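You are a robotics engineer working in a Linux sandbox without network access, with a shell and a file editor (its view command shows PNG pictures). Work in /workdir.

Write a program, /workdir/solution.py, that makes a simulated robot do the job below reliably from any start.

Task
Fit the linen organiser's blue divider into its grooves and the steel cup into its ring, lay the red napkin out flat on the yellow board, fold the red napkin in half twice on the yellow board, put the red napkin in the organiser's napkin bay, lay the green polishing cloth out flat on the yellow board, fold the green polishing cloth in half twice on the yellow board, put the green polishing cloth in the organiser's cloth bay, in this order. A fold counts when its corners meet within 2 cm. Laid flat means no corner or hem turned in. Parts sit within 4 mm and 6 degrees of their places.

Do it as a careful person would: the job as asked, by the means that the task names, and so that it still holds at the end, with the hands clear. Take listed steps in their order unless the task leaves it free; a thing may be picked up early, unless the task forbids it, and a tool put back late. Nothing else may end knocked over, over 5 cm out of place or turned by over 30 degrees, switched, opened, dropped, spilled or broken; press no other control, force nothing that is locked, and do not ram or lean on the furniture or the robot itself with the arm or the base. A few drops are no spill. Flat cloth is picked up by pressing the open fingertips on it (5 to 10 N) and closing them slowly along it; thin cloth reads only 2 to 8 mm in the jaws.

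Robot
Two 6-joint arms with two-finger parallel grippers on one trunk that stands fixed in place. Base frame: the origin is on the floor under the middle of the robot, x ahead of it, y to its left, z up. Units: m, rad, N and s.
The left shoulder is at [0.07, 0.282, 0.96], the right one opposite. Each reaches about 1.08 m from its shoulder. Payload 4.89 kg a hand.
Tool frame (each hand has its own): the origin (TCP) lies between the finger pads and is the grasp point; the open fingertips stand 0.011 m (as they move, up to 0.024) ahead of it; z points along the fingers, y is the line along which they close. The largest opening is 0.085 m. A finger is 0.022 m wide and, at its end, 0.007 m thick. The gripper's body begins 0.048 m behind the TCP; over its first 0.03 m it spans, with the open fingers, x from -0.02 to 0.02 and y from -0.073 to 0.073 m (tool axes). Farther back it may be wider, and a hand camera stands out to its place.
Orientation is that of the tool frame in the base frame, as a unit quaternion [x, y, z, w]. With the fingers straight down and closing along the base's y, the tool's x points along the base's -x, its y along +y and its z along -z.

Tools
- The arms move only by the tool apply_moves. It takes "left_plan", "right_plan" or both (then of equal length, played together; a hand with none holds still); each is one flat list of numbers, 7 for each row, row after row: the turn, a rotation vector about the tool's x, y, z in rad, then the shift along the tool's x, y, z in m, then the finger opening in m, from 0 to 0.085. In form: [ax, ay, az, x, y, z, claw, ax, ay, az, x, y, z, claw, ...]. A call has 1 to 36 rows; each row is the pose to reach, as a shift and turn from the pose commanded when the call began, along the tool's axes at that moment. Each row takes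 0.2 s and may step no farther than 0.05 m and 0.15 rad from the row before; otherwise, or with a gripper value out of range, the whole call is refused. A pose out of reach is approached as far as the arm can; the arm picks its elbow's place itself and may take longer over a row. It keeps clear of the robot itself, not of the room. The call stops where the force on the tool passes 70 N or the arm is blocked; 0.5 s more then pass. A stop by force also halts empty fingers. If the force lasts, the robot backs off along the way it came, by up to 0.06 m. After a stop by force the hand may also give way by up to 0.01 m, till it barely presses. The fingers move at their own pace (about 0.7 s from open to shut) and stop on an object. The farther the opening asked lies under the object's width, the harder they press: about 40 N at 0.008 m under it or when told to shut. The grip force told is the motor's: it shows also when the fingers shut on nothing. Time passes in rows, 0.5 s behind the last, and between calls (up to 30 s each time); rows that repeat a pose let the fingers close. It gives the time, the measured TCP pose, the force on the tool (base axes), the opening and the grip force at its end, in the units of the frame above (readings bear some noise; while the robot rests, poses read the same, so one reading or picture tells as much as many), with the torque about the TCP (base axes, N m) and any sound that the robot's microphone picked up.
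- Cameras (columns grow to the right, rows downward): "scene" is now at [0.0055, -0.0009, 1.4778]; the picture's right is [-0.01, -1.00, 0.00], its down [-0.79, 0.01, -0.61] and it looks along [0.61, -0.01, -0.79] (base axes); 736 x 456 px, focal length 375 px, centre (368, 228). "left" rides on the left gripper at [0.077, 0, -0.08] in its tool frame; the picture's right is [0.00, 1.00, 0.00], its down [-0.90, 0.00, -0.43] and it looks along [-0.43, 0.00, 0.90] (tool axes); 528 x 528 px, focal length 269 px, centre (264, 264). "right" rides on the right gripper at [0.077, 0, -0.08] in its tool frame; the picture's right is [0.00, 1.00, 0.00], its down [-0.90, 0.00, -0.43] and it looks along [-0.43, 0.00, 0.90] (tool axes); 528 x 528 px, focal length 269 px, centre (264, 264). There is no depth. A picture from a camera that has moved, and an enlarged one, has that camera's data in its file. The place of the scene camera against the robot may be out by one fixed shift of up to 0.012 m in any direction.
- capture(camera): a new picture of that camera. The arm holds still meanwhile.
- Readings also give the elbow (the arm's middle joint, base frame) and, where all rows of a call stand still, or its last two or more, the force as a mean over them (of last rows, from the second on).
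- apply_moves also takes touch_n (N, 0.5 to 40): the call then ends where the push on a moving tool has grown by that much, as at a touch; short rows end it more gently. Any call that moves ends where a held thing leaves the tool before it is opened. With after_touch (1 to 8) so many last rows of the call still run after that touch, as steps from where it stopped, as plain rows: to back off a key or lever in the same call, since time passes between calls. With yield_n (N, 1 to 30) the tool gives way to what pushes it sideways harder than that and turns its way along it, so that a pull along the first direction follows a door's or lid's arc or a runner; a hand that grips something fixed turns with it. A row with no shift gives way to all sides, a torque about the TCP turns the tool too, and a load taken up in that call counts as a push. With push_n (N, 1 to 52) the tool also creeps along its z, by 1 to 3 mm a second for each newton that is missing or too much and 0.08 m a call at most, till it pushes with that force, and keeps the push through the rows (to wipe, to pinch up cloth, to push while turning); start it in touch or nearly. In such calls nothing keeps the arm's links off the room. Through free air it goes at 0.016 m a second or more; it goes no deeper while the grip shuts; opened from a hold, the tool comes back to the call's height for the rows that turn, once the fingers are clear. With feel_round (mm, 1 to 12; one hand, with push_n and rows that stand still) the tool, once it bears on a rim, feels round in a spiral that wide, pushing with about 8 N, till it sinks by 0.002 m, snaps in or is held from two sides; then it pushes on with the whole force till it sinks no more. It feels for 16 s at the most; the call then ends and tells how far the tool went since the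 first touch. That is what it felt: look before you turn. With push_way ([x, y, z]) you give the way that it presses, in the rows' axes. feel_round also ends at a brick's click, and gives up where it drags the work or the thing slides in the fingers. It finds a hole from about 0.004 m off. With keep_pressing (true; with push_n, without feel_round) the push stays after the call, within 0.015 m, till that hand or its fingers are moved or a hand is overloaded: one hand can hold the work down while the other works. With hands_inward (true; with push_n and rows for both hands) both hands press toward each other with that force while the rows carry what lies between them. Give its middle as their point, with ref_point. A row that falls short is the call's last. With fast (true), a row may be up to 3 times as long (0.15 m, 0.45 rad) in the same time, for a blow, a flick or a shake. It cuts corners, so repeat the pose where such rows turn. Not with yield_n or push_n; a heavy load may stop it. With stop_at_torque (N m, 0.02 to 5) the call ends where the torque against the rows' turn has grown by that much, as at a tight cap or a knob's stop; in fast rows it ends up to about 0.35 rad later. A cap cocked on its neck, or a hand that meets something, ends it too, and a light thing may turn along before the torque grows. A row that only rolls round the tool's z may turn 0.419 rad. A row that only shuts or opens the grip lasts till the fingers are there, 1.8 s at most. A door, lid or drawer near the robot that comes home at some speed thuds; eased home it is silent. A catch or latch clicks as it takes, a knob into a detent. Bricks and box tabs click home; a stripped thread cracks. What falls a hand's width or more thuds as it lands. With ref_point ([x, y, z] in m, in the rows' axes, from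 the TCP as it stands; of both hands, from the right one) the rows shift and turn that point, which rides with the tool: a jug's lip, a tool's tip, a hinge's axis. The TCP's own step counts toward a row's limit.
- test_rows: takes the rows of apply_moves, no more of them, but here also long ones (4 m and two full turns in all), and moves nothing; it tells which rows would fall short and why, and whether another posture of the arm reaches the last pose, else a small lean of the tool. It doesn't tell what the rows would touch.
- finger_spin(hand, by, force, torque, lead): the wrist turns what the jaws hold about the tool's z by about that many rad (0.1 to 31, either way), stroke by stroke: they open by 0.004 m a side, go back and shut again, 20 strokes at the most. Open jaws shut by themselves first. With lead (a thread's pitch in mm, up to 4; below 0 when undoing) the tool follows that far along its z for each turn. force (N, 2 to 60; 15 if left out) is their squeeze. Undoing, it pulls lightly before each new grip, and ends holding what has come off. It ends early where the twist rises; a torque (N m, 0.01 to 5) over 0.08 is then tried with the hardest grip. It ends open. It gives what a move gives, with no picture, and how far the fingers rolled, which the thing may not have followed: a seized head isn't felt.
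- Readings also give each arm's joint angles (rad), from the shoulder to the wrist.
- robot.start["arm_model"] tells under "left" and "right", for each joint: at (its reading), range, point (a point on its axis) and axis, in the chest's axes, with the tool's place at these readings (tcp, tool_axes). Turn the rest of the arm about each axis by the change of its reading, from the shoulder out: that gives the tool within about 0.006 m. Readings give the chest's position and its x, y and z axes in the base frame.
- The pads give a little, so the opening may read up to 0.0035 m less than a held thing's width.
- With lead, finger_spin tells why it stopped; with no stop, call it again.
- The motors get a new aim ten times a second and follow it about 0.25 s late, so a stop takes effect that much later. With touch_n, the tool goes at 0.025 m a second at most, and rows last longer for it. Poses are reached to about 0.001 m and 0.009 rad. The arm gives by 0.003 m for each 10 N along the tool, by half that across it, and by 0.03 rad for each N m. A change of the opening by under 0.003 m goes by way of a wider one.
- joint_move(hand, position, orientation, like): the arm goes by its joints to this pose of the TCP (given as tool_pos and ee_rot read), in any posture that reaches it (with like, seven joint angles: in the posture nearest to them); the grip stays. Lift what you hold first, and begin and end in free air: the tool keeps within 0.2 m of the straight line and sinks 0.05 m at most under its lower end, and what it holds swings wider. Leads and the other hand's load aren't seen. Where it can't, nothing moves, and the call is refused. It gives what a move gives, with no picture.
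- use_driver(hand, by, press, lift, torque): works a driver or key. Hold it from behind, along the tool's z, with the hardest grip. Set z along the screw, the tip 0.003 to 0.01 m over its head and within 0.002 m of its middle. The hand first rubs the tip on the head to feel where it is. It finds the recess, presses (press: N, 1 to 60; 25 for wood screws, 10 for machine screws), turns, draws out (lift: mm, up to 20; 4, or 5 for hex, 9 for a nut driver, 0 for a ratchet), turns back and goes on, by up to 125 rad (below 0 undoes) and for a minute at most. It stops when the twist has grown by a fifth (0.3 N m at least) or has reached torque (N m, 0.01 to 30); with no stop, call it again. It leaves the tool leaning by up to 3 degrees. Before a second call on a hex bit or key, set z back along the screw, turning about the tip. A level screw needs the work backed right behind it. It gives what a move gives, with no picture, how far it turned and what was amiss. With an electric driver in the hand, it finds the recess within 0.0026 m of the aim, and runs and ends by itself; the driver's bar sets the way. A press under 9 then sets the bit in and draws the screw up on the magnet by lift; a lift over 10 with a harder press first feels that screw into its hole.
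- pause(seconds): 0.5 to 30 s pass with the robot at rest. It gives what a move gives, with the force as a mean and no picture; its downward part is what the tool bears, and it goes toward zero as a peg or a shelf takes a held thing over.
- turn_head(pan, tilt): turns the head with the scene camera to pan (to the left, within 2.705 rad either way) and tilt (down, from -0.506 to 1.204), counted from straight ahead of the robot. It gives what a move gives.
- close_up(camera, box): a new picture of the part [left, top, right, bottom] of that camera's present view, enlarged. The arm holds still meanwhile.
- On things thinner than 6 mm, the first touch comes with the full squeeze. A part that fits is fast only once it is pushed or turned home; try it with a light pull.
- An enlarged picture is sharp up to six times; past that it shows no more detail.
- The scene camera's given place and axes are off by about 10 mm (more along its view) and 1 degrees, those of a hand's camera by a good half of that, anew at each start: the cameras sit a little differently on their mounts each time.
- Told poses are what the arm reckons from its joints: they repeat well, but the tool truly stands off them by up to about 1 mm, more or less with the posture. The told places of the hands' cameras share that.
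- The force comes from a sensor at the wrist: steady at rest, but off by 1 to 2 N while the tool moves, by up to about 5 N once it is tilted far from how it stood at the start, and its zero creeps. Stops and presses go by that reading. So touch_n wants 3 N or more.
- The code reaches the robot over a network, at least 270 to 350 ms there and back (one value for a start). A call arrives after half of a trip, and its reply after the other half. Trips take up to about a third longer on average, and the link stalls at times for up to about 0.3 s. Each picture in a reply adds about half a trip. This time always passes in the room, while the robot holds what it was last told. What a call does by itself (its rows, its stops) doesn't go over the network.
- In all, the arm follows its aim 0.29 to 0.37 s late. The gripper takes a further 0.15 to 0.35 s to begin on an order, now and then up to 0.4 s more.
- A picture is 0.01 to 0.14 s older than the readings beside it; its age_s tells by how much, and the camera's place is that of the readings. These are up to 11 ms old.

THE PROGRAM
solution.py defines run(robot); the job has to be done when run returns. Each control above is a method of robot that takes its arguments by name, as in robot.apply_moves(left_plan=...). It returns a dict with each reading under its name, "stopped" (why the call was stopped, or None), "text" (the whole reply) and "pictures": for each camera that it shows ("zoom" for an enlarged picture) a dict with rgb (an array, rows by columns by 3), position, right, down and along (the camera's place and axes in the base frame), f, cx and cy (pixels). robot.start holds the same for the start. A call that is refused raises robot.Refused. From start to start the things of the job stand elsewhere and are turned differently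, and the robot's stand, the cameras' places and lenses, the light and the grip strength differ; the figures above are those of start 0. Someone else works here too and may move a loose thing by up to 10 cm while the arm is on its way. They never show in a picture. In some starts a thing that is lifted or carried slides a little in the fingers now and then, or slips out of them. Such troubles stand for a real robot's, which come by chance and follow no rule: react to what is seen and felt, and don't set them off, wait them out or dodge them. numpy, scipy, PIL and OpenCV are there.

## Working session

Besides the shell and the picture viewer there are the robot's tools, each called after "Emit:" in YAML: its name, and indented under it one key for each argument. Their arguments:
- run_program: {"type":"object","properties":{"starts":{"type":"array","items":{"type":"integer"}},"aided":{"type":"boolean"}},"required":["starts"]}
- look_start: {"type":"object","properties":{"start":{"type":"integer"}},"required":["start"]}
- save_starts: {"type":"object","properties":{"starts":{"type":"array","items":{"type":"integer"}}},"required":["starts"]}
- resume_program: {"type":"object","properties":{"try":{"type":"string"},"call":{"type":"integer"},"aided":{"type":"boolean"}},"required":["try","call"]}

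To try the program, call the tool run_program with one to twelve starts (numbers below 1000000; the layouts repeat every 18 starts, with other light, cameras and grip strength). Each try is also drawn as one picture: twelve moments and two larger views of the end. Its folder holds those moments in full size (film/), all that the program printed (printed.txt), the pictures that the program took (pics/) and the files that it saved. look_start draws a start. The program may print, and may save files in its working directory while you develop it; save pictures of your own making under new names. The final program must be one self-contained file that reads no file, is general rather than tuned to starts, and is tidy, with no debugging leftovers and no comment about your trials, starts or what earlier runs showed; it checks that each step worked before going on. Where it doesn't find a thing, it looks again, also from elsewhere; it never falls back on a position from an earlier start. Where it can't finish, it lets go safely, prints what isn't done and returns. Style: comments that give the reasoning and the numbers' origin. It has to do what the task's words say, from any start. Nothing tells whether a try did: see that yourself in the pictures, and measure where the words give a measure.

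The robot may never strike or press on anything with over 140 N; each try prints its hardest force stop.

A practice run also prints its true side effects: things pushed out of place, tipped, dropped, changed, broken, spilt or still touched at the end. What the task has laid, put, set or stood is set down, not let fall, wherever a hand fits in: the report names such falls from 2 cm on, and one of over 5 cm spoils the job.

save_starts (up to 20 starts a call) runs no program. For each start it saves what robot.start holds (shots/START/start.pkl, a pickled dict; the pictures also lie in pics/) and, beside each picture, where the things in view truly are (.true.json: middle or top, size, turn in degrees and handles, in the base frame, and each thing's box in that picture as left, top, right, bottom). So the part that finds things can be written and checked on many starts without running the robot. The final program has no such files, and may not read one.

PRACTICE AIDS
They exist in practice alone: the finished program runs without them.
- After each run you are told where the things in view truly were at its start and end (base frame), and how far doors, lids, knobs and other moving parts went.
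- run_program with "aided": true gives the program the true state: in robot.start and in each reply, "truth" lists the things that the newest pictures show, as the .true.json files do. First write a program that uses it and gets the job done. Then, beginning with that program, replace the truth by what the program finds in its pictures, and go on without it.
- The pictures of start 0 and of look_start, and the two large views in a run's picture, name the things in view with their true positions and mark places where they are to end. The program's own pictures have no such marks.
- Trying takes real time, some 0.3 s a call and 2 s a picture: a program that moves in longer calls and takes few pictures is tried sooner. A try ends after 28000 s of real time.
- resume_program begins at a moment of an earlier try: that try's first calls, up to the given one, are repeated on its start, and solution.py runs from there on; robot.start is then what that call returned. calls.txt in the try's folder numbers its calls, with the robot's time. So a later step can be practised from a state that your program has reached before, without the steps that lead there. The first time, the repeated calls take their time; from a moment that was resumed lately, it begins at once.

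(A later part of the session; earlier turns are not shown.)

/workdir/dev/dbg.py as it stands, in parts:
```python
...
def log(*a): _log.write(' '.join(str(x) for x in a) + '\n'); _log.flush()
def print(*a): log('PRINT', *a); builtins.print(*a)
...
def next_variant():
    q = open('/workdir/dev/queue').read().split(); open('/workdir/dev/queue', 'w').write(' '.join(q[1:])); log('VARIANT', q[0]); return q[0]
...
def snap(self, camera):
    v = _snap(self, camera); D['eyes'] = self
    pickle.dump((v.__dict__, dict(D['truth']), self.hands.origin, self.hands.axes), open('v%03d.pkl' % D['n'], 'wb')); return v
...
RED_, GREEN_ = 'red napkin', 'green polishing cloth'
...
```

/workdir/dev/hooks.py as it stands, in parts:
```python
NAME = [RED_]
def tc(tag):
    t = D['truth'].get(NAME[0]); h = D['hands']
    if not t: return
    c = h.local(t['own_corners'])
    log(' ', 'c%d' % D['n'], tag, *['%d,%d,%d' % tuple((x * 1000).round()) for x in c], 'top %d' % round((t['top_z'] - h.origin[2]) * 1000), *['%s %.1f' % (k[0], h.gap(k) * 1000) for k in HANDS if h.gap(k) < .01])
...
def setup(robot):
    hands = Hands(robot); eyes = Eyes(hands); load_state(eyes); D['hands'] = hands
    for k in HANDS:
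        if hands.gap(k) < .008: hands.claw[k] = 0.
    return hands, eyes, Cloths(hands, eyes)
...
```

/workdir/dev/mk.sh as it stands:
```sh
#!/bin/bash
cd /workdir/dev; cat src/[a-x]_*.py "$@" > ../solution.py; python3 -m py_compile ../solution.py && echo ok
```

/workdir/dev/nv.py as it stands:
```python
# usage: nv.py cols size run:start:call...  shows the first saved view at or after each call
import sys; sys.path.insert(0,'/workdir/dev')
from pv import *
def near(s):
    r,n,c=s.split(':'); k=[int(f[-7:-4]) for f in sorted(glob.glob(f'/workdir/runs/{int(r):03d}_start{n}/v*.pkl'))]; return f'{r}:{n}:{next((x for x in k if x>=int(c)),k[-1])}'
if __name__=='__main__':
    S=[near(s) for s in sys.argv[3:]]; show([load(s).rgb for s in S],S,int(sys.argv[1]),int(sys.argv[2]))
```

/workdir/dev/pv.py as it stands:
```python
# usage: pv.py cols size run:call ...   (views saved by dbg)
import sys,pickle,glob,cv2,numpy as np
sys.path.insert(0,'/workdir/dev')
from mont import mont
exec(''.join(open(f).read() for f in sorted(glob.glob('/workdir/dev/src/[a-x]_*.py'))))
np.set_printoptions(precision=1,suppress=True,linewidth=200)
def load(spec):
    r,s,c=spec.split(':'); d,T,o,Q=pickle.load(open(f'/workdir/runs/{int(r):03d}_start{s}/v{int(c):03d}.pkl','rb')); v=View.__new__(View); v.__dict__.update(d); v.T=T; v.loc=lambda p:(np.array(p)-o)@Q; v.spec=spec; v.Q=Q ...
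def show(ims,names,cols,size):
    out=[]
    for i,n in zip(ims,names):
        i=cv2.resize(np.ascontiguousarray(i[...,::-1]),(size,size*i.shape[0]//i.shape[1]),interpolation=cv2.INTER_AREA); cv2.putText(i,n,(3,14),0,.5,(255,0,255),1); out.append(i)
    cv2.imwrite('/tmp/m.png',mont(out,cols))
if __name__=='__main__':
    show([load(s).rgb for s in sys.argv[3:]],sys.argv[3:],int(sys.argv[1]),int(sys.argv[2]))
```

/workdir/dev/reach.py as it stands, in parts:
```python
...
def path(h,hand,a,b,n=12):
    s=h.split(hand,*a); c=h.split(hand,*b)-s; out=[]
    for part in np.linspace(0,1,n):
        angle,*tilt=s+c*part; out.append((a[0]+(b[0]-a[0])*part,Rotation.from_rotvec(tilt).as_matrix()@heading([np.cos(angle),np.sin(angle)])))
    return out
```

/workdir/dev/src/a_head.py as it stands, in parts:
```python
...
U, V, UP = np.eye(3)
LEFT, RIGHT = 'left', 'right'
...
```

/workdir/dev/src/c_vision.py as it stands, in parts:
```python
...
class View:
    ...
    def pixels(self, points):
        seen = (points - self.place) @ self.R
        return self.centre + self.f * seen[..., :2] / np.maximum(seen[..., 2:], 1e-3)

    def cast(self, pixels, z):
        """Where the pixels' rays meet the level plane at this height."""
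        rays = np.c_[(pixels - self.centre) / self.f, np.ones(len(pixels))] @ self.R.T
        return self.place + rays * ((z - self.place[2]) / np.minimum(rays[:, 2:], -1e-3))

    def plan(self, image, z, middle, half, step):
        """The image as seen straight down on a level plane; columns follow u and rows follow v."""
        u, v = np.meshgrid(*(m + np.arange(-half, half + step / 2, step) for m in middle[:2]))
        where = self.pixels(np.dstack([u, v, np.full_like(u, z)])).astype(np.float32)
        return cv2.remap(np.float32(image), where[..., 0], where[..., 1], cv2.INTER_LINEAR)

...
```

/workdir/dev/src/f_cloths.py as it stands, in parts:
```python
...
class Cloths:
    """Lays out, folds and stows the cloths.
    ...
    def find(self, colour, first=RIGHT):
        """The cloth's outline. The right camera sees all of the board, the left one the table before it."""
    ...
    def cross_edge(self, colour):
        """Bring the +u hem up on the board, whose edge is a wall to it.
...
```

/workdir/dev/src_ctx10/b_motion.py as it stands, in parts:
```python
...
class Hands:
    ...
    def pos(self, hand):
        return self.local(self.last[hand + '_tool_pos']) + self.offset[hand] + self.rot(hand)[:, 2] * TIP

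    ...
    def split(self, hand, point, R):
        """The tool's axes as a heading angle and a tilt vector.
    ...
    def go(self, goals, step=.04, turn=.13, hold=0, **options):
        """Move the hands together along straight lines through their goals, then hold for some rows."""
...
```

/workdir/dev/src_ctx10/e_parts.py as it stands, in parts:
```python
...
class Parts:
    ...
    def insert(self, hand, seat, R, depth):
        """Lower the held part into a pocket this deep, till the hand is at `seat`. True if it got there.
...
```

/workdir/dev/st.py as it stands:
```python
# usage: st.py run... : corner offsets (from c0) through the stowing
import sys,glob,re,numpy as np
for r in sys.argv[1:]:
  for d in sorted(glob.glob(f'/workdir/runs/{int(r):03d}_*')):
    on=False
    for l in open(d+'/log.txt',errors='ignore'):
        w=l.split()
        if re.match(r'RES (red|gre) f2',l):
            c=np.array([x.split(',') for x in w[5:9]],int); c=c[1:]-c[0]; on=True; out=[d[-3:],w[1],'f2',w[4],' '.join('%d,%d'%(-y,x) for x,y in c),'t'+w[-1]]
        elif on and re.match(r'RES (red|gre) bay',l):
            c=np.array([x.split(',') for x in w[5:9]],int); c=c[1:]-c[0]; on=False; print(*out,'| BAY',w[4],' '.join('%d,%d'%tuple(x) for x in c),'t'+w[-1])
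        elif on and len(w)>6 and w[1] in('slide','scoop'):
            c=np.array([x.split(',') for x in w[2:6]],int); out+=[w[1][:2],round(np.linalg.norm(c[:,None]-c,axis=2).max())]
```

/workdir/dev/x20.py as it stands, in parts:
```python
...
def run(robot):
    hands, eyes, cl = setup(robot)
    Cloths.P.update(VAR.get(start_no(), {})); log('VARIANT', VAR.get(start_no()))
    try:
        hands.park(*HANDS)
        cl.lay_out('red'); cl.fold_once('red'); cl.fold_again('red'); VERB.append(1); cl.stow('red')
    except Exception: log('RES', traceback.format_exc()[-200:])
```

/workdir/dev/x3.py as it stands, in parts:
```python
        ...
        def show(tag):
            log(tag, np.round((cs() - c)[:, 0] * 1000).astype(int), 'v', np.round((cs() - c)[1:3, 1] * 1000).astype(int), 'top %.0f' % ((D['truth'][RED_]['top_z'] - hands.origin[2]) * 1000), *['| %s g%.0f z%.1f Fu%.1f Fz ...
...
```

Emit:
run_program:
  starts: [184,190,182,192,187,180]
  aided: true

```text
start 184: the program ran to its end; ended at 244 s after 94 calls; force stops 0; side effects: none; picture: runs/074_start184/film.png
truly, at the start (base frame, m): divider middle [0.794, 0.06, 0.773], turned -46.0 degrees; straw cup middle [0.697, 0.147, 0.775], turned 146.0 degrees; red napkin middle [0.44, 0.053, 0.741], its own corners [[0.257, 0.052, 0.741], [0.434, -0.124, 0.74], [0.614, 0.053, 0.745], [0.437, 0.228, 0.741]], 100% lying open; yellow board top [0.651, -0.081, 0.744], turned -45.0 degrees; organiser's napkin bay top [0.799, -0.3, 0.745], turned -45.0 degrees; green polishing cloth middle [0.549, 0.229, 0.739], its own corners [[0.387, 0.23, 0.69], [0.514, 0.048, 0.741], [0.727, 0.202, 0.741], [0.571, 0.402, 0.718]], 99% lying open; organiser's cloth bay top [0.922, -0.177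, 0.745], turned -45.0 degrees; divider rest middle [0.794, 0.06, 0.75], turned -46.0 degrees
truly, at the end (base frame, m): divider middle [0.794, 0.06, 0.773], turned -46.0 degrees; straw cup middle [0.697, 0.147, 0.775], turned 146.0 degrees; red napkin middle [0.795, -0.323, 0.75], its own corners [[0.781, -0.242, 0.747], [0.794, -0.239, 0.747], [0.788, -0.237, 0.749], [0.78, -0.247, 0.746]], 28% lying open; yellow board top [0.651, -0.081, 0.744], turned -45.0 degrees; organiser's napkin bay top [0.799, -0.3, 0.745], turned -45.0 degrees; green polishing cloth middle [0.549, 0.229, 0.738], its own corners [[0.386, 0.23, 0.69], [0.514, 0.048, 0.741], [0.727, 0.202, 0.741], [0.571, 0.402, 0.718]], 99% lying open; organiser's cloth bay top [0.922, -0.177, 0.745], turned -45.0 degrees; linen organiser middle [0.84, -0.217, 0.757], turned -45.0 degrees; divider rest middle [0.794, 0.06, 0.75], turned -46.0 degrees; chamber seal middle [0.993, 0.039, 0.761], turned 135.0 degrees; valve spring middle [0.933, 0.099, 0.763], turned 135.0 degrees; drying board middle [0.993, 0.095, 0.756], turned 45.0 degrees; chamber seal middle [1.05, 0.095, 0.761], turned 135.0 degrees; plunger middle [0.99, 0.156, 0.777], turned 135.0 degrees

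start 190: the program ran to its end; ended at 275 s after 101 calls; force stops 0; side effects: none; picture: runs/074_start190/film.png
truly, at the start (base frame, m): divider middle [0.873, 0.197, 0.773], turned -35.0 degrees; straw cup middle [0.781, 0.291, 0.775], turned 131.0 degrees; red napkin middle [0.486, 0.181, 0.74], its own corners [[0.324, 0.174, 0.699], [0.504, 0.006, 0.732], [0.657, 0.204, 0.747], [0.459, 0.354, 0.74]], 100% lying open; yellow board top [0.721, 0.061, 0.744], turned -45.0 degrees; organiser's napkin bay top [0.87, -0.158, 0.745], turned -45.0 degrees; green polishing cloth middle [0.616, 0.353, 0.74], its own corners [[0.426, 0.345, 0.734], [0.615, 0.169, 0.746], [0.797, 0.359, 0.741], [0.61, 0.532, 0.724]], 100% lying open; organiser's cloth bay top [0.993, -0.035, 0.745], turned -45.0 degrees; linen organiser middle [0.91, -0.076, 0.757], turned -45.0 degrees; divider rest middle [0.873, 0.197, 0.75], turned -35.0 degrees
truly, at the end (base frame, m): divider middle [0.873, 0.197, 0.773], turned -35.0 degrees; straw cup middle [0.781, 0.291, 0.775], turned 131.0 degrees; red napkin middle [0.86, -0.166, 0.757], its own corners [[0.857, -0.089, 0.746], [0.861, -0.085, 0.747], [0.864, -0.084, 0.748], [0.857, -0.097, 0.745]], 26% lying open; yellow board top [0.721, 0.061, 0.744], turned -45.0 degrees; organiser's napkin bay top [0.87, -0.158, 0.745], turned -45.0 degrees; green polishing cloth middle [0.616, 0.353, 0.74], its own corners [[0.426, 0.344, 0.732], [0.615, 0.171, 0.749], [0.797, 0.359, 0.741], [0.61, 0.532, 0.724]], 100% lying open; organiser's cloth bay top [0.993, -0.035, 0.745], turned -45.0 degrees; linen organiser middle [0.91, -0.076, 0.757], turned -45.0 degrees; divider rest middle [0.873, 0.197, 0.75],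 turned -35.0 degrees; chamber seal middle [1.064, 0.18, 0.761], turned 135.0 degrees; valve spring middle [1.004, 0.24, 0.763], turned 135.0 degrees; drying board middle [1.064, 0.237, 0.756], turned 45.0 degrees; chamber seal middle [1.121, 0.237, 0.761], turned 135.0 degrees

start 182: the program ran to its end; ended at 265 s after 101 calls; force stops 0; side effects: none; picture: runs/074_start182/film.png
truly, at the start (base frame, m): divider middle [0.832, 0.082, 0.773], turned -40.0 degrees; straw cup middle [0.745, 0.177, 0.775], turned 142.0 degrees; red napkin middle [0.439, 0.084, 0.739], its own corners [[0.259, 0.099, 0.727], [0.435, -0.075, 0.702], [0.61, 0.069, 0.748], [0.449, 0.258, 0.741]], 100% lying open; yellow board top [0.686, -0.045, 0.744], turned -45.0 degrees; organiser's napkin bay top [0.834, -0.264, 0.745], turned -45.0 degrees; green polishing cloth middle [0.578, 0.249, 0.739], its own corners [[0.409, 0.26, 0.698], [0.542, 0.069, 0.741], [0.756, 0.22, 0.741], [0.603, 0.429, 0.732]], 100% lying open; organiser's cloth bay top [0.957, -0.141, 0.745], turned -45.0 degrees; measure leaflet middle [0.92, 0.494, 0.873], turned 45.0 degrees; divider rest middle [0.832, 0.082, 0.75], turned -40.0 degrees; valve spring middle [0.969, 0.134, 0.763], turned 135.0 degrees; linen organiser middle [0.875, -0.182, 0.757], turned -45.0 degrees
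truly, at the end (base frame, m): divider middle [0.832, 0.082, 0.773], turned -40.0 degrees; straw cup middle [0.745, 0.177, 0.775], turned 142.0 degrees; red napkin middle [0.828, -0.262, 0.753], its own corners [[0.749, -0.27, 0.746], [0.749, -0.261, 0.747], [0.746, -0.277, 0.748], [0.751, -0.267, 0.746]], 27% lying open; yellow board top [0.686, -0.045, 0.744], turned -45.0 degrees; organiser's napkin bay top [0.834, -0.264, 0.745], turned -45.0 degrees; green polishing cloth middle [0.578, 0.249, 0.739], its own corners [[0.409, 0.26, 0.697], [0.542, 0.069, 0.741], [0.756, 0.22, 0.741], [0.603, 0.429, 0.732]], 100% lying open; organiser's cloth bay top [0.957, -0.141, 0.745], turned -45.0 degrees; linen organiser middle [0.875, -0.182, 0.757], turned -45.0 degrees; divider rest middle [0.832, 0.082, 0.75], turned -40.0 degrees; chamber seal middle [1.029, 0.074, 0.761], turned 135.0 degrees; valve spring middle [0.969, 0.134, 0.763], turned 135.0 degrees; drying board middle [1.029, 0.131, 0.756], turned 45.0 degrees; chamber seal middle [1.085, 0.131, 0.761], turned 135.0 degrees; plunger middle [1.025, 0.191, 0.777], turned 135.0 degrees

start 192: the program ran to its end; ended at 284 s after 102 calls; force stops 0; side effects: none; picture: runs/074_start192/film.png
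truly, at the start (base frame, m): divider middle [0.795, 0.131, 0.773], turned -45.0 degrees; straw cup middle [0.759, 0.242, 0.775], turned -103.0 degrees; red napkin middle [0.402, 0.125, 0.739], its own corners [[0.22, 0.147, 0.735], [0.391, -0.031, 0.699], [0.573, 0.101, 0.748], [0.421, 0.298, 0.741]], 100% lying open; yellow board top [0.651, -0.01, 0.744], turned -45.0 degrees; organiser's napkin bay top [0.799, -0.229, 0.745], turned -45.0 degrees; green polishing cloth middle [0.574, 0.277, 0.741], its own corners [[0.384, 0.278, 0.742], [0.566, 0.093, 0.749], [0.756, 0.274, 0.741], [0.573, 0.459, 0.736]], 100% lying open; organiser's cloth bay top [0.922, -0.106, 0.745], turned -45.0 degrees; linen organiser middle [0.84, -0.147, 0.757], turned -45.0 degrees; divider rest middle [0.795, 0.131, 0.75], turned -45.0 degrees
truly, at the end (base frame, m): divider middle [0.795, 0.131, 0.773], turned -45.0 degrees; straw cup middle [0.759, 0.242, 0.775], turned -103.0 degrees; red napkin middle [0.788, -0.221, 0.757], its own corners [[0.719, -0.248, 0.747], [0.715, -0.234, 0.747], [0.712, -0.239, 0.75], [0.722, -0.245, 0.746]], 23% lying open; yellow board top [0.651, -0.01, 0.744], turned -45.0 degrees; organiser's napkin bay top [0.799, -0.229, 0.745], turned -45.0 degrees; green polishing cloth middle [0.574, 0.277, 0.741], its own corners [[0.384, 0.278, 0.741], [0.566, 0.093, 0.748], [0.756, 0.274, 0.741], [0.573, 0.459, 0.736]], 100% lying open; organiser's cloth bay top [0.922, -0.106, 0.745], turned -45.0 degrees; linen organiser middle [0.84, -0.147, 0.757], turned -45.0 degrees; divider rest middle [0.795, 0.131, 0.75], turned -45.0 degrees; chamber seal middle [0.993, 0.11, 0.761], turned 135.0 degrees; valve spring middle [0.933, 0.17, 0.763], turned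 135.0 degrees; drying board middle [0.993, 0.166, 0.756], turned 45.0 degrees; chamber seal middle [1.05, 0.166, 0.761], turned 135.0 degrees; plunger middle [0.99, 0.226, 0.777], turned 135.0 degrees

start 187: the program ran to its end; ended at 304 s after 108 calls; force stops 0; side effects: none; picture: runs/074_start187/film.png
truly, at the start (base frame, m): divider middle [0.829, -0.052, 0.773], turned -42.0 degrees; straw cup middle [0.739, 0.035, 0.775], turned 137.0 degrees; red napkin middle [0.437, -0.04, 0.739], its own corners [[0.266, -0.015, 0.711], [0.409, -0.199, 0.705], [0.606, -0.074, 0.749], [0.467, 0.133, 0.741]], 100% lying open; yellow board top [0.686, -0.187, 0.744], turned -45.0 degrees; organiser's napkin bay top [0.834, -0.406, 0.745], turned -45.0 degrees; green polishing cloth middle [0.591, 0.119, 0.74], its own corners [[0.413, 0.13, 0.707], [0.561, -0.063, 0.742], [0.771, 0.095, 0.741], [0.61, 0.292, 0.717]], 100% lying open; organiser's cloth bay top [0.957, -0.283, 0.745], turned -45.0 degrees
truly, at the end (base frame, m): divider middle [0.829, -0.052, 0.773], turned -42.0 degrees; straw cup middle [0.739, 0.035, 0.775], turned 137.0 degrees; red napkin middle [0.832, -0.417, 0.749], its own corners [[0.826, -0.505, 0.746], [0.831, -0.501, 0.747], [0.837, -0.494, 0.754], [0.831, -0.499, 0.746]], 28% lying open; yellow board top [0.686, -0.187, 0.744], turned -45.0 degrees; organiser's napkin bay top [0.834, -0.406, 0.745], turned -45.0 degrees; green polishing cloth middle [0.591, 0.119, 0.739], its own corners [[0.413, 0.13, 0.708], [0.561, -0.063, 0.741], [0.771, 0.095, 0.741], [0.61, 0.292, 0.717]], 100% lying open; organiser's cloth bay top [0.957, -0.283, 0.745], turned -45.0 degrees; linen organiser middle [0.875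, -0.324, 0.757], turned -45.0 degrees; divider rest middle [0.829, -0.052, 0.75], turned -42.0 degrees; chamber seal middle [1.029, -0.067, 0.761], turned 135.0 degrees; valve spring middle [0.969, -0.007, 0.763], turned 135.0 degrees; drying board middle [1.029, -0.011, 0.756], turned 45.0 degrees; chamber seal middle [1.085, -0.011, 0.761], turned 135.0 degrees; plunger middle [1.025, 0.049, 0.777], turned 135.0 degrees

start 180: the program ran to its end; ended at 300 s after 108 calls; force stops 0; side effects: none; picture: runs/074_start180/film.png
truly, at the start (base frame, m): divider middle [0.856, 0.049, 0.773], turned -47.0 degrees; straw cup middle [0.77, 0.16, 0.775], turned 129.0 degrees; red napkin middle [0.476, 0.061, 0.739], its own corners [[0.304, 0.094, 0.717], [0.448, -0.091, 0.698], [0.644, 0.02, 0.747], [0.512, 0.231, 0.741]], 100% lying open; yellow board top [0.721, -0.081, 0.744], turned -45.0 degrees; organiser's napkin bay top [0.87, -0.3, 0.745], turned -45.0 degrees; green polishing cloth middle [0.612, 0.219, 0.739], its own corners [[0.43, 0.203, 0.715], [0.611, 0.035, 0.745], [0.792, 0.225, 0.741], [0.616, 0.388, 0.709]], 100% lying open; organiser's cloth bay top [0.993, -0.177, 0.745], turned -45.0 degrees; measure leaflet middle [0.956, 0.459, 0.873], turned 45.0 degrees
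truly, at the end (base frame, m): divider middle [0.856, 0.049, 0.773], turned -47.0 degrees; straw cup middle [0.77, 0.16, 0.775], turned 129.0 degrees; red napkin middle [0.859, -0.301, 0.75], its own corners [[0.855, -0.385, 0.747], [0.854, -0.379, 0.748], [0.869, -0.378, 0.758], [0.855, -0.382, 0.746]], 27% lying open; yellow board top [0.721, -0.081, 0.744], turned -45.0 degrees; organiser's napkin bay top [0.87, -0.3, 0.745], turned -45.0 degrees; green polishing cloth middle [0.612, 0.219, 0.738], its own corners [[0.43, 0.202, 0.714], [0.611, 0.035, 0.741], [0.792, 0.225, 0.741], [0.616, 0.388, 0.709]], 100% lying open; organiser's cloth bay top [0.993, -0.177, 0.745], turned -45.0 degrees; linen organiser middle [0.91, -0.217, 0.757], turned -45.0 degrees; divider rest middle [0.856, 0.049, 0.75], turned -47.0 degrees; chamber seal middle [1.064, 0.039, 0.761], turned 135.0 degrees; valve spring middle [1.004, 0.099, 0.763], turned 135.0 degrees; drying board middle [1.064, 0.095, 0.756], turned 45.0 degrees; chamber seal middle [1.121, 0.095, 0.761], turned 135.0 degrees; plunger middle [1.061, 0.156, 0.777], turned 135.0 degrees
```

```bash
cd /workdir; python3 dev/st.py 74; cat > dev/pk.py <<'E'
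# usage: pk.py run... : plan views of the packets after f2 / in the bay
import sys,re; sys.path.insert(0,'/workdir/dev')
from nv import *
S=[]
for r in sys.argv[3:]:
  for d in sorted(glob.glob(f'/workdir/runs/{int(r):03d}_*')):
    for l in open(d+'/log.txt',errors='ignore'):
        m=re.match(r'RES (%s) (%s) c(\d+)'%(sys.argv[1],sys.argv[2]),l)
        if m: S.append((m[1],near(f"{r}:{d.split('start')[1]}:{m[3]}")))
ims=[]
for col,s in S:
    v=load(s); t=v.T['red napkin' if col=='red' else 'green polishing cloth']; H=.105 if 'f1' not in sys.argv[2] and 'flat' not in sys.argv[2] else .16; st=H/150
    m=v.loc(t['centre']); im=v.plan(v.rgb,.008,m,H,st)[::-1].astype(np.uint8).copy()
    for i,c in enumerate(v.loc(t['own_corners'])):
        q=v.cast(v.pixels(c[None]),.008)[0]; cv2.putText(im,str(i),(int((q[0]-m[0]+H)/st)-3,int((H-q[1]+m[1])/st)+3),0,.35,(0,0,255),1)
    ims.append(im)
show(ims,[s for _,s in S],min(6,len(S)),260)
E
python3 dev/pk.py red bay 74
```

```text
180 red f2 14 -8,2 0,-4 0,2 t30 sl 15 sl 16 sc 22 | BAY 19 -5,3 4,15 -3,2 t28
182 red f2 7 -6,4 -2,-2 0,1 t29 sl 18 sc 19 | BAY 16 -6,7 3,-7 -1,4 t27
184 red f2 6 -2,2 1,-3 1,1 t32 sl 9 sc 12 | BAY 16 7,11 2,9 3,-4 t29
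187 red f2 6 -2,2 3,3 3,3 t26 sl 7 sl 9 sc 8 | BAY 17 1,6 0,15 -1,7 t22
190 red f2 8 -3,-2 -1,-6 4,0 t32 sl 9 sc 10 | BAY 15 0,6 2,8 6,-6 t45
192 red f2 10 -7,2 -4,1 3,1 t36 sl 10 sc 10 | BAY 15 -13,7 -11,1 0,4 t40
```

View /tmp/m.png

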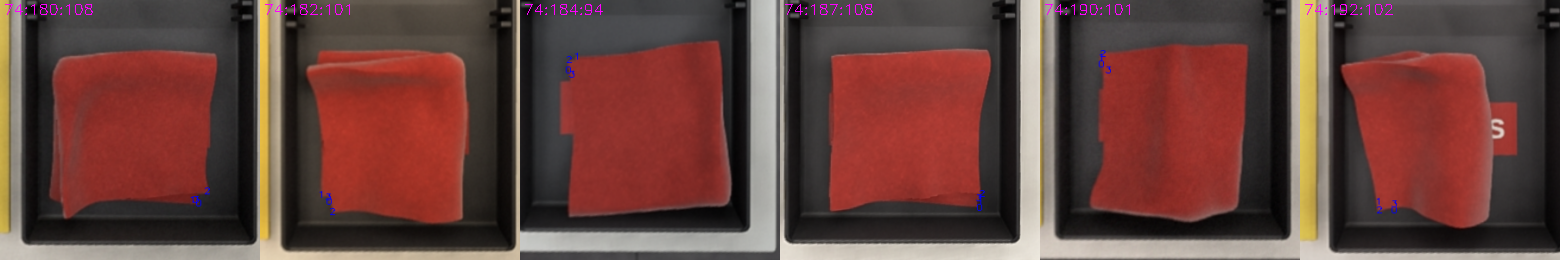

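```bash
cd /workdir
cat > dev/x22.py <<'E'
def rise(self, hand):
    h = self.hands
    for _ in range(3):
        h.go({hand: (h.pos(hand) + UP * .025, None, None)}, step=.025, hold=1); self.eyes.snap(hand); self.eyes.snap('scene'); tc('rise')
def run(robot):
    hands, eyes, cl = setup(robot); NAME[0] = GREEN_
    try:
        colour, first, *a = next_variant().split(',')
        Cloths.P.update({k: float(v) for k, v in (x.split('=') for x in a)})
        Cloths.rise = rise
        cl.cross_edge('green'); cl.find('green', LEFT); tc('end')
    except Exception: log(traceback.format_exc()[-400:])
E
echo "green,0" > dev/queue; dev/mk.sh dbg.py hooks.py x22.py
```

```text
ok
```

Emit:
resume_program:
  try: "runs/073_start176"
  call: 214
  aided: true

```text
start 176: the program ran to its end; ended at 603 s after 20 calls; force stops 0; side effects: none; picture: runs/075_start176/film.png
truly, at the start (base frame, m): divider middle [0.866, 0.052, 0.773], turned -47.0 degrees; straw cup middle [0.788, 0.214, 0.775], turned -17.0 degrees; red napkin middle [0.467, 0.05, 0.738], its own corners [[0.296, 0.069, 0.71], [0.47, -0.106, 0.698], [0.638, 0.038, 0.747], [0.473, 0.224, 0.74]], 98% lying open; yellow board top [0.721, -0.081, 0.744], turned -45.0 degrees; organiser's napkin bay top [0.87, -0.3, 0.745], turned -45.0 degrees; green polishing cloth middle [0.609, 0.184, 0.741], its own corners [[0.419, 0.199, 0.738], [0.585, 0.0, 0.746], [0.789, 0.166, 0.741], [0.623, 0.366, 0.741]], 100% lying open; organiser's cloth bay top [0.993, -0.177, 0.745], turned -45.0 degrees
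truly, at the end (base frame, m): divider middle [0.932, -0.238, 0.772], turned -45.0 degrees; straw cup middle [0.952, -0.053, 0.78], turned -27.0 degrees; red napkin middle [0.864, -0.312, 0.75], its own corners [[0.781, -0.309, 0.747], [0.785, -0.304, 0.748], [0.784, -0.311, 0.749], [0.782, -0.318, 0.746]], 27% lying open; yellow board top [0.721, -0.081, 0.744], turned -45.0 degrees; organiser's napkin bay top [0.87, -0.3, 0.745], turned -45.0 degrees; green polishing cloth middle [0.666, 0.079, 0.744], its own corners [[0.48, 0.065, 0.741], [0.677, -0.092, 0.745], [0.826, 0.061, 0.741], [0.659, 0.258, 0.741]], 95% lying open; organiser's cloth bay top [0.993, -0.177, 0.745], turned -45.0 degrees; divider rest middle [0.866, 0.052, 0.75], turned -47.0 degrees; linen organiser middle [0.91, -0.217, 0.757], turned -45.0 degrees
```

```bash
cd /workdir; cut -c1-130 runs/075_start176/log.txt; python3 dev/nv.py 4 400 75:176:11 75:176:14 75:176:17 75:176:20
```

```text
VARIANT green,0
     seen -417,-28 -153,-48 -128,216 -393,243
  c6 sweep -396,-23,-3 -140,1,6 -116,202,-3 -374,240,-3 top 12 l 2.5
  c9 sweep -269,-66,-3 -34,-40,1 -26,175,-3 -284,196,-3 top 21
  c12 rise -274,-67,-3 -24,-39,1 -26,175,-3 -284,196,-3 top 16
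  c15 rise -274,-67,-3 -24,-39,1 -26,175,-3 -284,196,-3 top 16
  c18 rise -274,-67,-3 -24,-39,1 -26,175,-3 -284,196,-3 top 16
  c20 end -274,-67,-3 -24,-39,1 -26,175,-3 -284,196,-3 top 16
```

View /tmp/m.png

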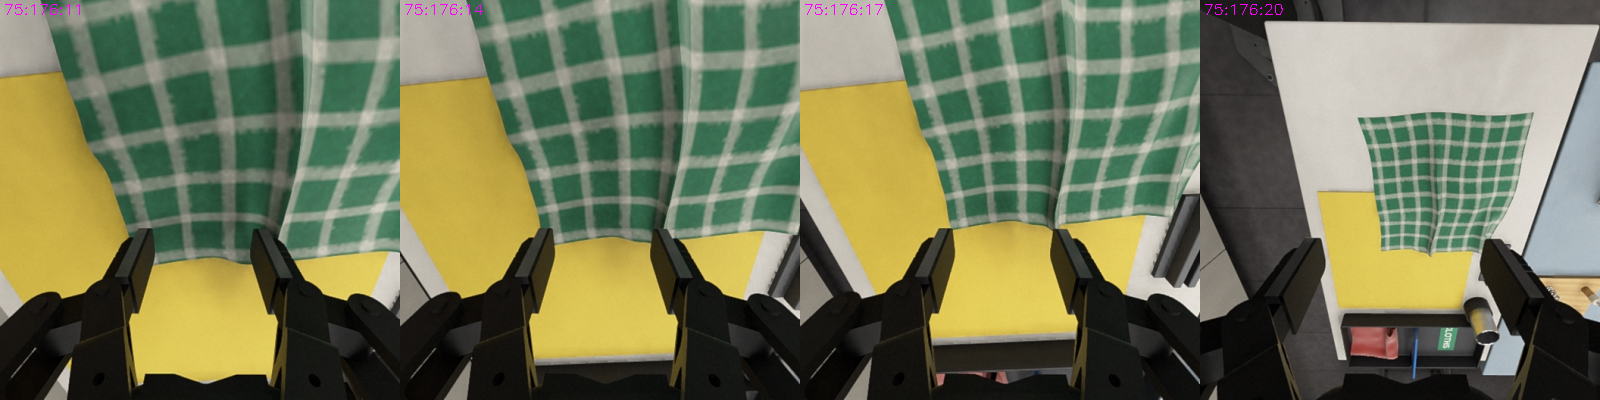

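```bash
cd /workdir; cat > dev/f2.py <<'E'
import sys,glob,re,numpy as np
for r in sys.argv[1:]:
  for d in sorted(glob.glob(f'/workdir/runs/{int(r):03d}_*')):
    on=False
    for l in open(d+'/log.txt',errors='ignore'):
        w=l.split()
        if re.match(r'RES (red|gre) f1',l): on=True; sc=None; f1=' '.join(w[6:8])
        elif on and len(w)>6 and w[1]=='slide': sl=np.array([x.split(',') for x in w[2:6]],int)
        elif on and len(w)>6 and w[1]=='scoop': sc=np.array([x.split(',') for x in w[2:6]],int)
        elif on and w[0]=='seen' and sc is None: seen=np.array([x.split(',') for x in w[1:5]],int)
        elif on and re.match(r'RES (red|gre) f2',l):
            c=np.array([x.split(',') for x in w[5:9]],int); on=False
            if sc is not None: print(w[1],d[-12:-9],d[-3:],'f1',f1,'| far',sl[[0,3],1],'moved',(sc-sl)[0,1],'seen-true',(seen[3]-sl[[0,3],:2].mean(0)).round(),'skew',seen[3,0]-seen[0,0],'| top-bottom',(c[[1,2]].mean(0)-c[[0,3]].mean(0)).round(),'sp',w[4])
E
python3 dev/f2.py 72 73 74 | sort
```

```text
gre 073 185 f1 -1,1 -4,2 | far [65 64] moved -6 seen-true [-2. -0.] skew 3 | top-bottom [12. 12.] sp 18
gre 073 188 f1 4,-4 1,4 | far [60 65] moved -5 seen-true [-3. -2.] skew -1 | top-bottom [ 8. 10.] sp 18
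gre 073 192 f1 4,-6 3,4 | far [59 63] moved -3 seen-true [-4. -2.] skew 2 | top-bottom [6. 9.] sp 15
gre 073 195 f1 4,-2 2,4 | far [59 63] moved -1 seen-true [-3. -1.] skew -4 | top-bottom [6. 3.] sp 12
gre 073 196 f1 5,-6 4,1 | far [62 66] moved -3 seen-true [-0. -2.] skew 6 | top-bottom [13. 10.] sp 21
red 072 179 f1 -1,-4 -3,-4 | far [52 51] moved -4 seen-true [-4. -0.] skew -11 | top-bottom [-4.  4.] sp 10
red 072 188 f1 -1,0 -4,-1 | far [53 52] moved -4 seen-true [-2.  0.] skew -7 | top-bottom [-0.  6.] sp 8
red 072 193 f1 -3,3 -4,-3 | far [53 50] moved -1 seen-true [-1.  2.] skew -9 | top-bottom [2. 2.] sp 7
red 072 195 f1 2,-9 -1,-4 | far [50 52] moved -4 seen-true [-6. -1.] skew -14 | top-bottom [-4. -4.] sp 12
red 072 196 f1 -1,-1 -4,-4 | far [51 50] moved -2 seen-true [-2.  2.] skew -9 | top-bottom [2. 5.] sp 9
red 073 176 f1 0,-3 -2,2 | far [51 52] moved 0 seen-true [-2. -0.] skew -12 | top-bottom [ 0. -0.] sp 7
red 073 180 f1 -3,3 -4,-1 | far [54 52] moved -5 seen-true [-0.  2.] skew -6 | top-bottom [1. 9.] sp 13
red 073 182 f1 0,-1 -1,0 | far [52 53] moved 0 seen-true [-2. -0.] skew -10 | top-bottom [-1.  0.] sp 5
red 073 183 f1 -3,-1 -1,2 | far [-10 -20] moved 48 seen-true [-5. 67.] skew -12 | top-bottom [-16.  84.] sp 95
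red 073 184 f1 -1,1 -2,2 | far [55 54] moved -1 seen-true [-3. -0.] skew -11 | top-bottom [-3. -2.] sp 8
red 073 185 f1 1,1 -1,0 | far [54 54] moved -3 seen-true [-1. -1.] skew -6 | top-bottom [-0.  4.] sp 6
red 073 187 f1 -4,1 -2,1 | far [51 47] moved -2 seen-true [-3.  3.] skew -7 | top-bottom [2. 6.] sp 10
red 073 188 f1 -1,3 1,1 | far [58 57] moved -3 seen-true [-4. -2.] skew -7 | top-bottom [ 0. -4.] sp 12
red 073 190 f1 -2,1 -1,1 | far [53 52] moved -1 seen-true [-2.  2.] skew -9 | top-bottom [-2.  0.] sp 8
red 073 192 f1 0,0 -1,5 | far [50 51] moved -6 seen-true [-2.  0.] skew -15 | top-bottom [-2.  8.] sp 12
red 073 195 f1 -1,1 -1,2 | far [53 53] moved -2 seen-true [-2.  1.] skew -13 | top-bottom [-2. -2.] sp 7
red 073 196 f1 -1,-1 -2,1 | far [54 53] moved -3 seen-true [-4. -0.] skew -11 | top-bottom [-1.  4.] sp 10
red 074 180 f1 -1,1 0,6 | far [53 52] moved -6 seen-true [-2.  0.] skew -11 | top-bottom [-2.  4.] sp 14
red 074 182 f1 1,-1 -1,4 | far [51 52] moved -3 seen-true [-2.  0.] skew -11 | top-bottom [0. 4.] sp 7
red 074 184 f1 0,0 -1,3 | far [53 53] moved -5 seen-true [-2. -1.] skew -12 | top-bottom [-1.  1.] sp 6
red 074 187 f1 -1,-1 -3,-1 | far [53 52] moved -1 seen-true [-2.  2.] skew -8 | top-bottom [1. 1.] sp 6
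red 074 190 f1 -1,1 -4,0 | far [54 52] moved -6 seen-true [-2.  2.] skew -12 | top-bottom [-4.  4.] sp 8
red 074 192 f1 1,-1 -2,1 | far [51 51] moved -4 seen-true [-2.  0.] skew -8 | top-bottom [1. 7.] sp 10
```

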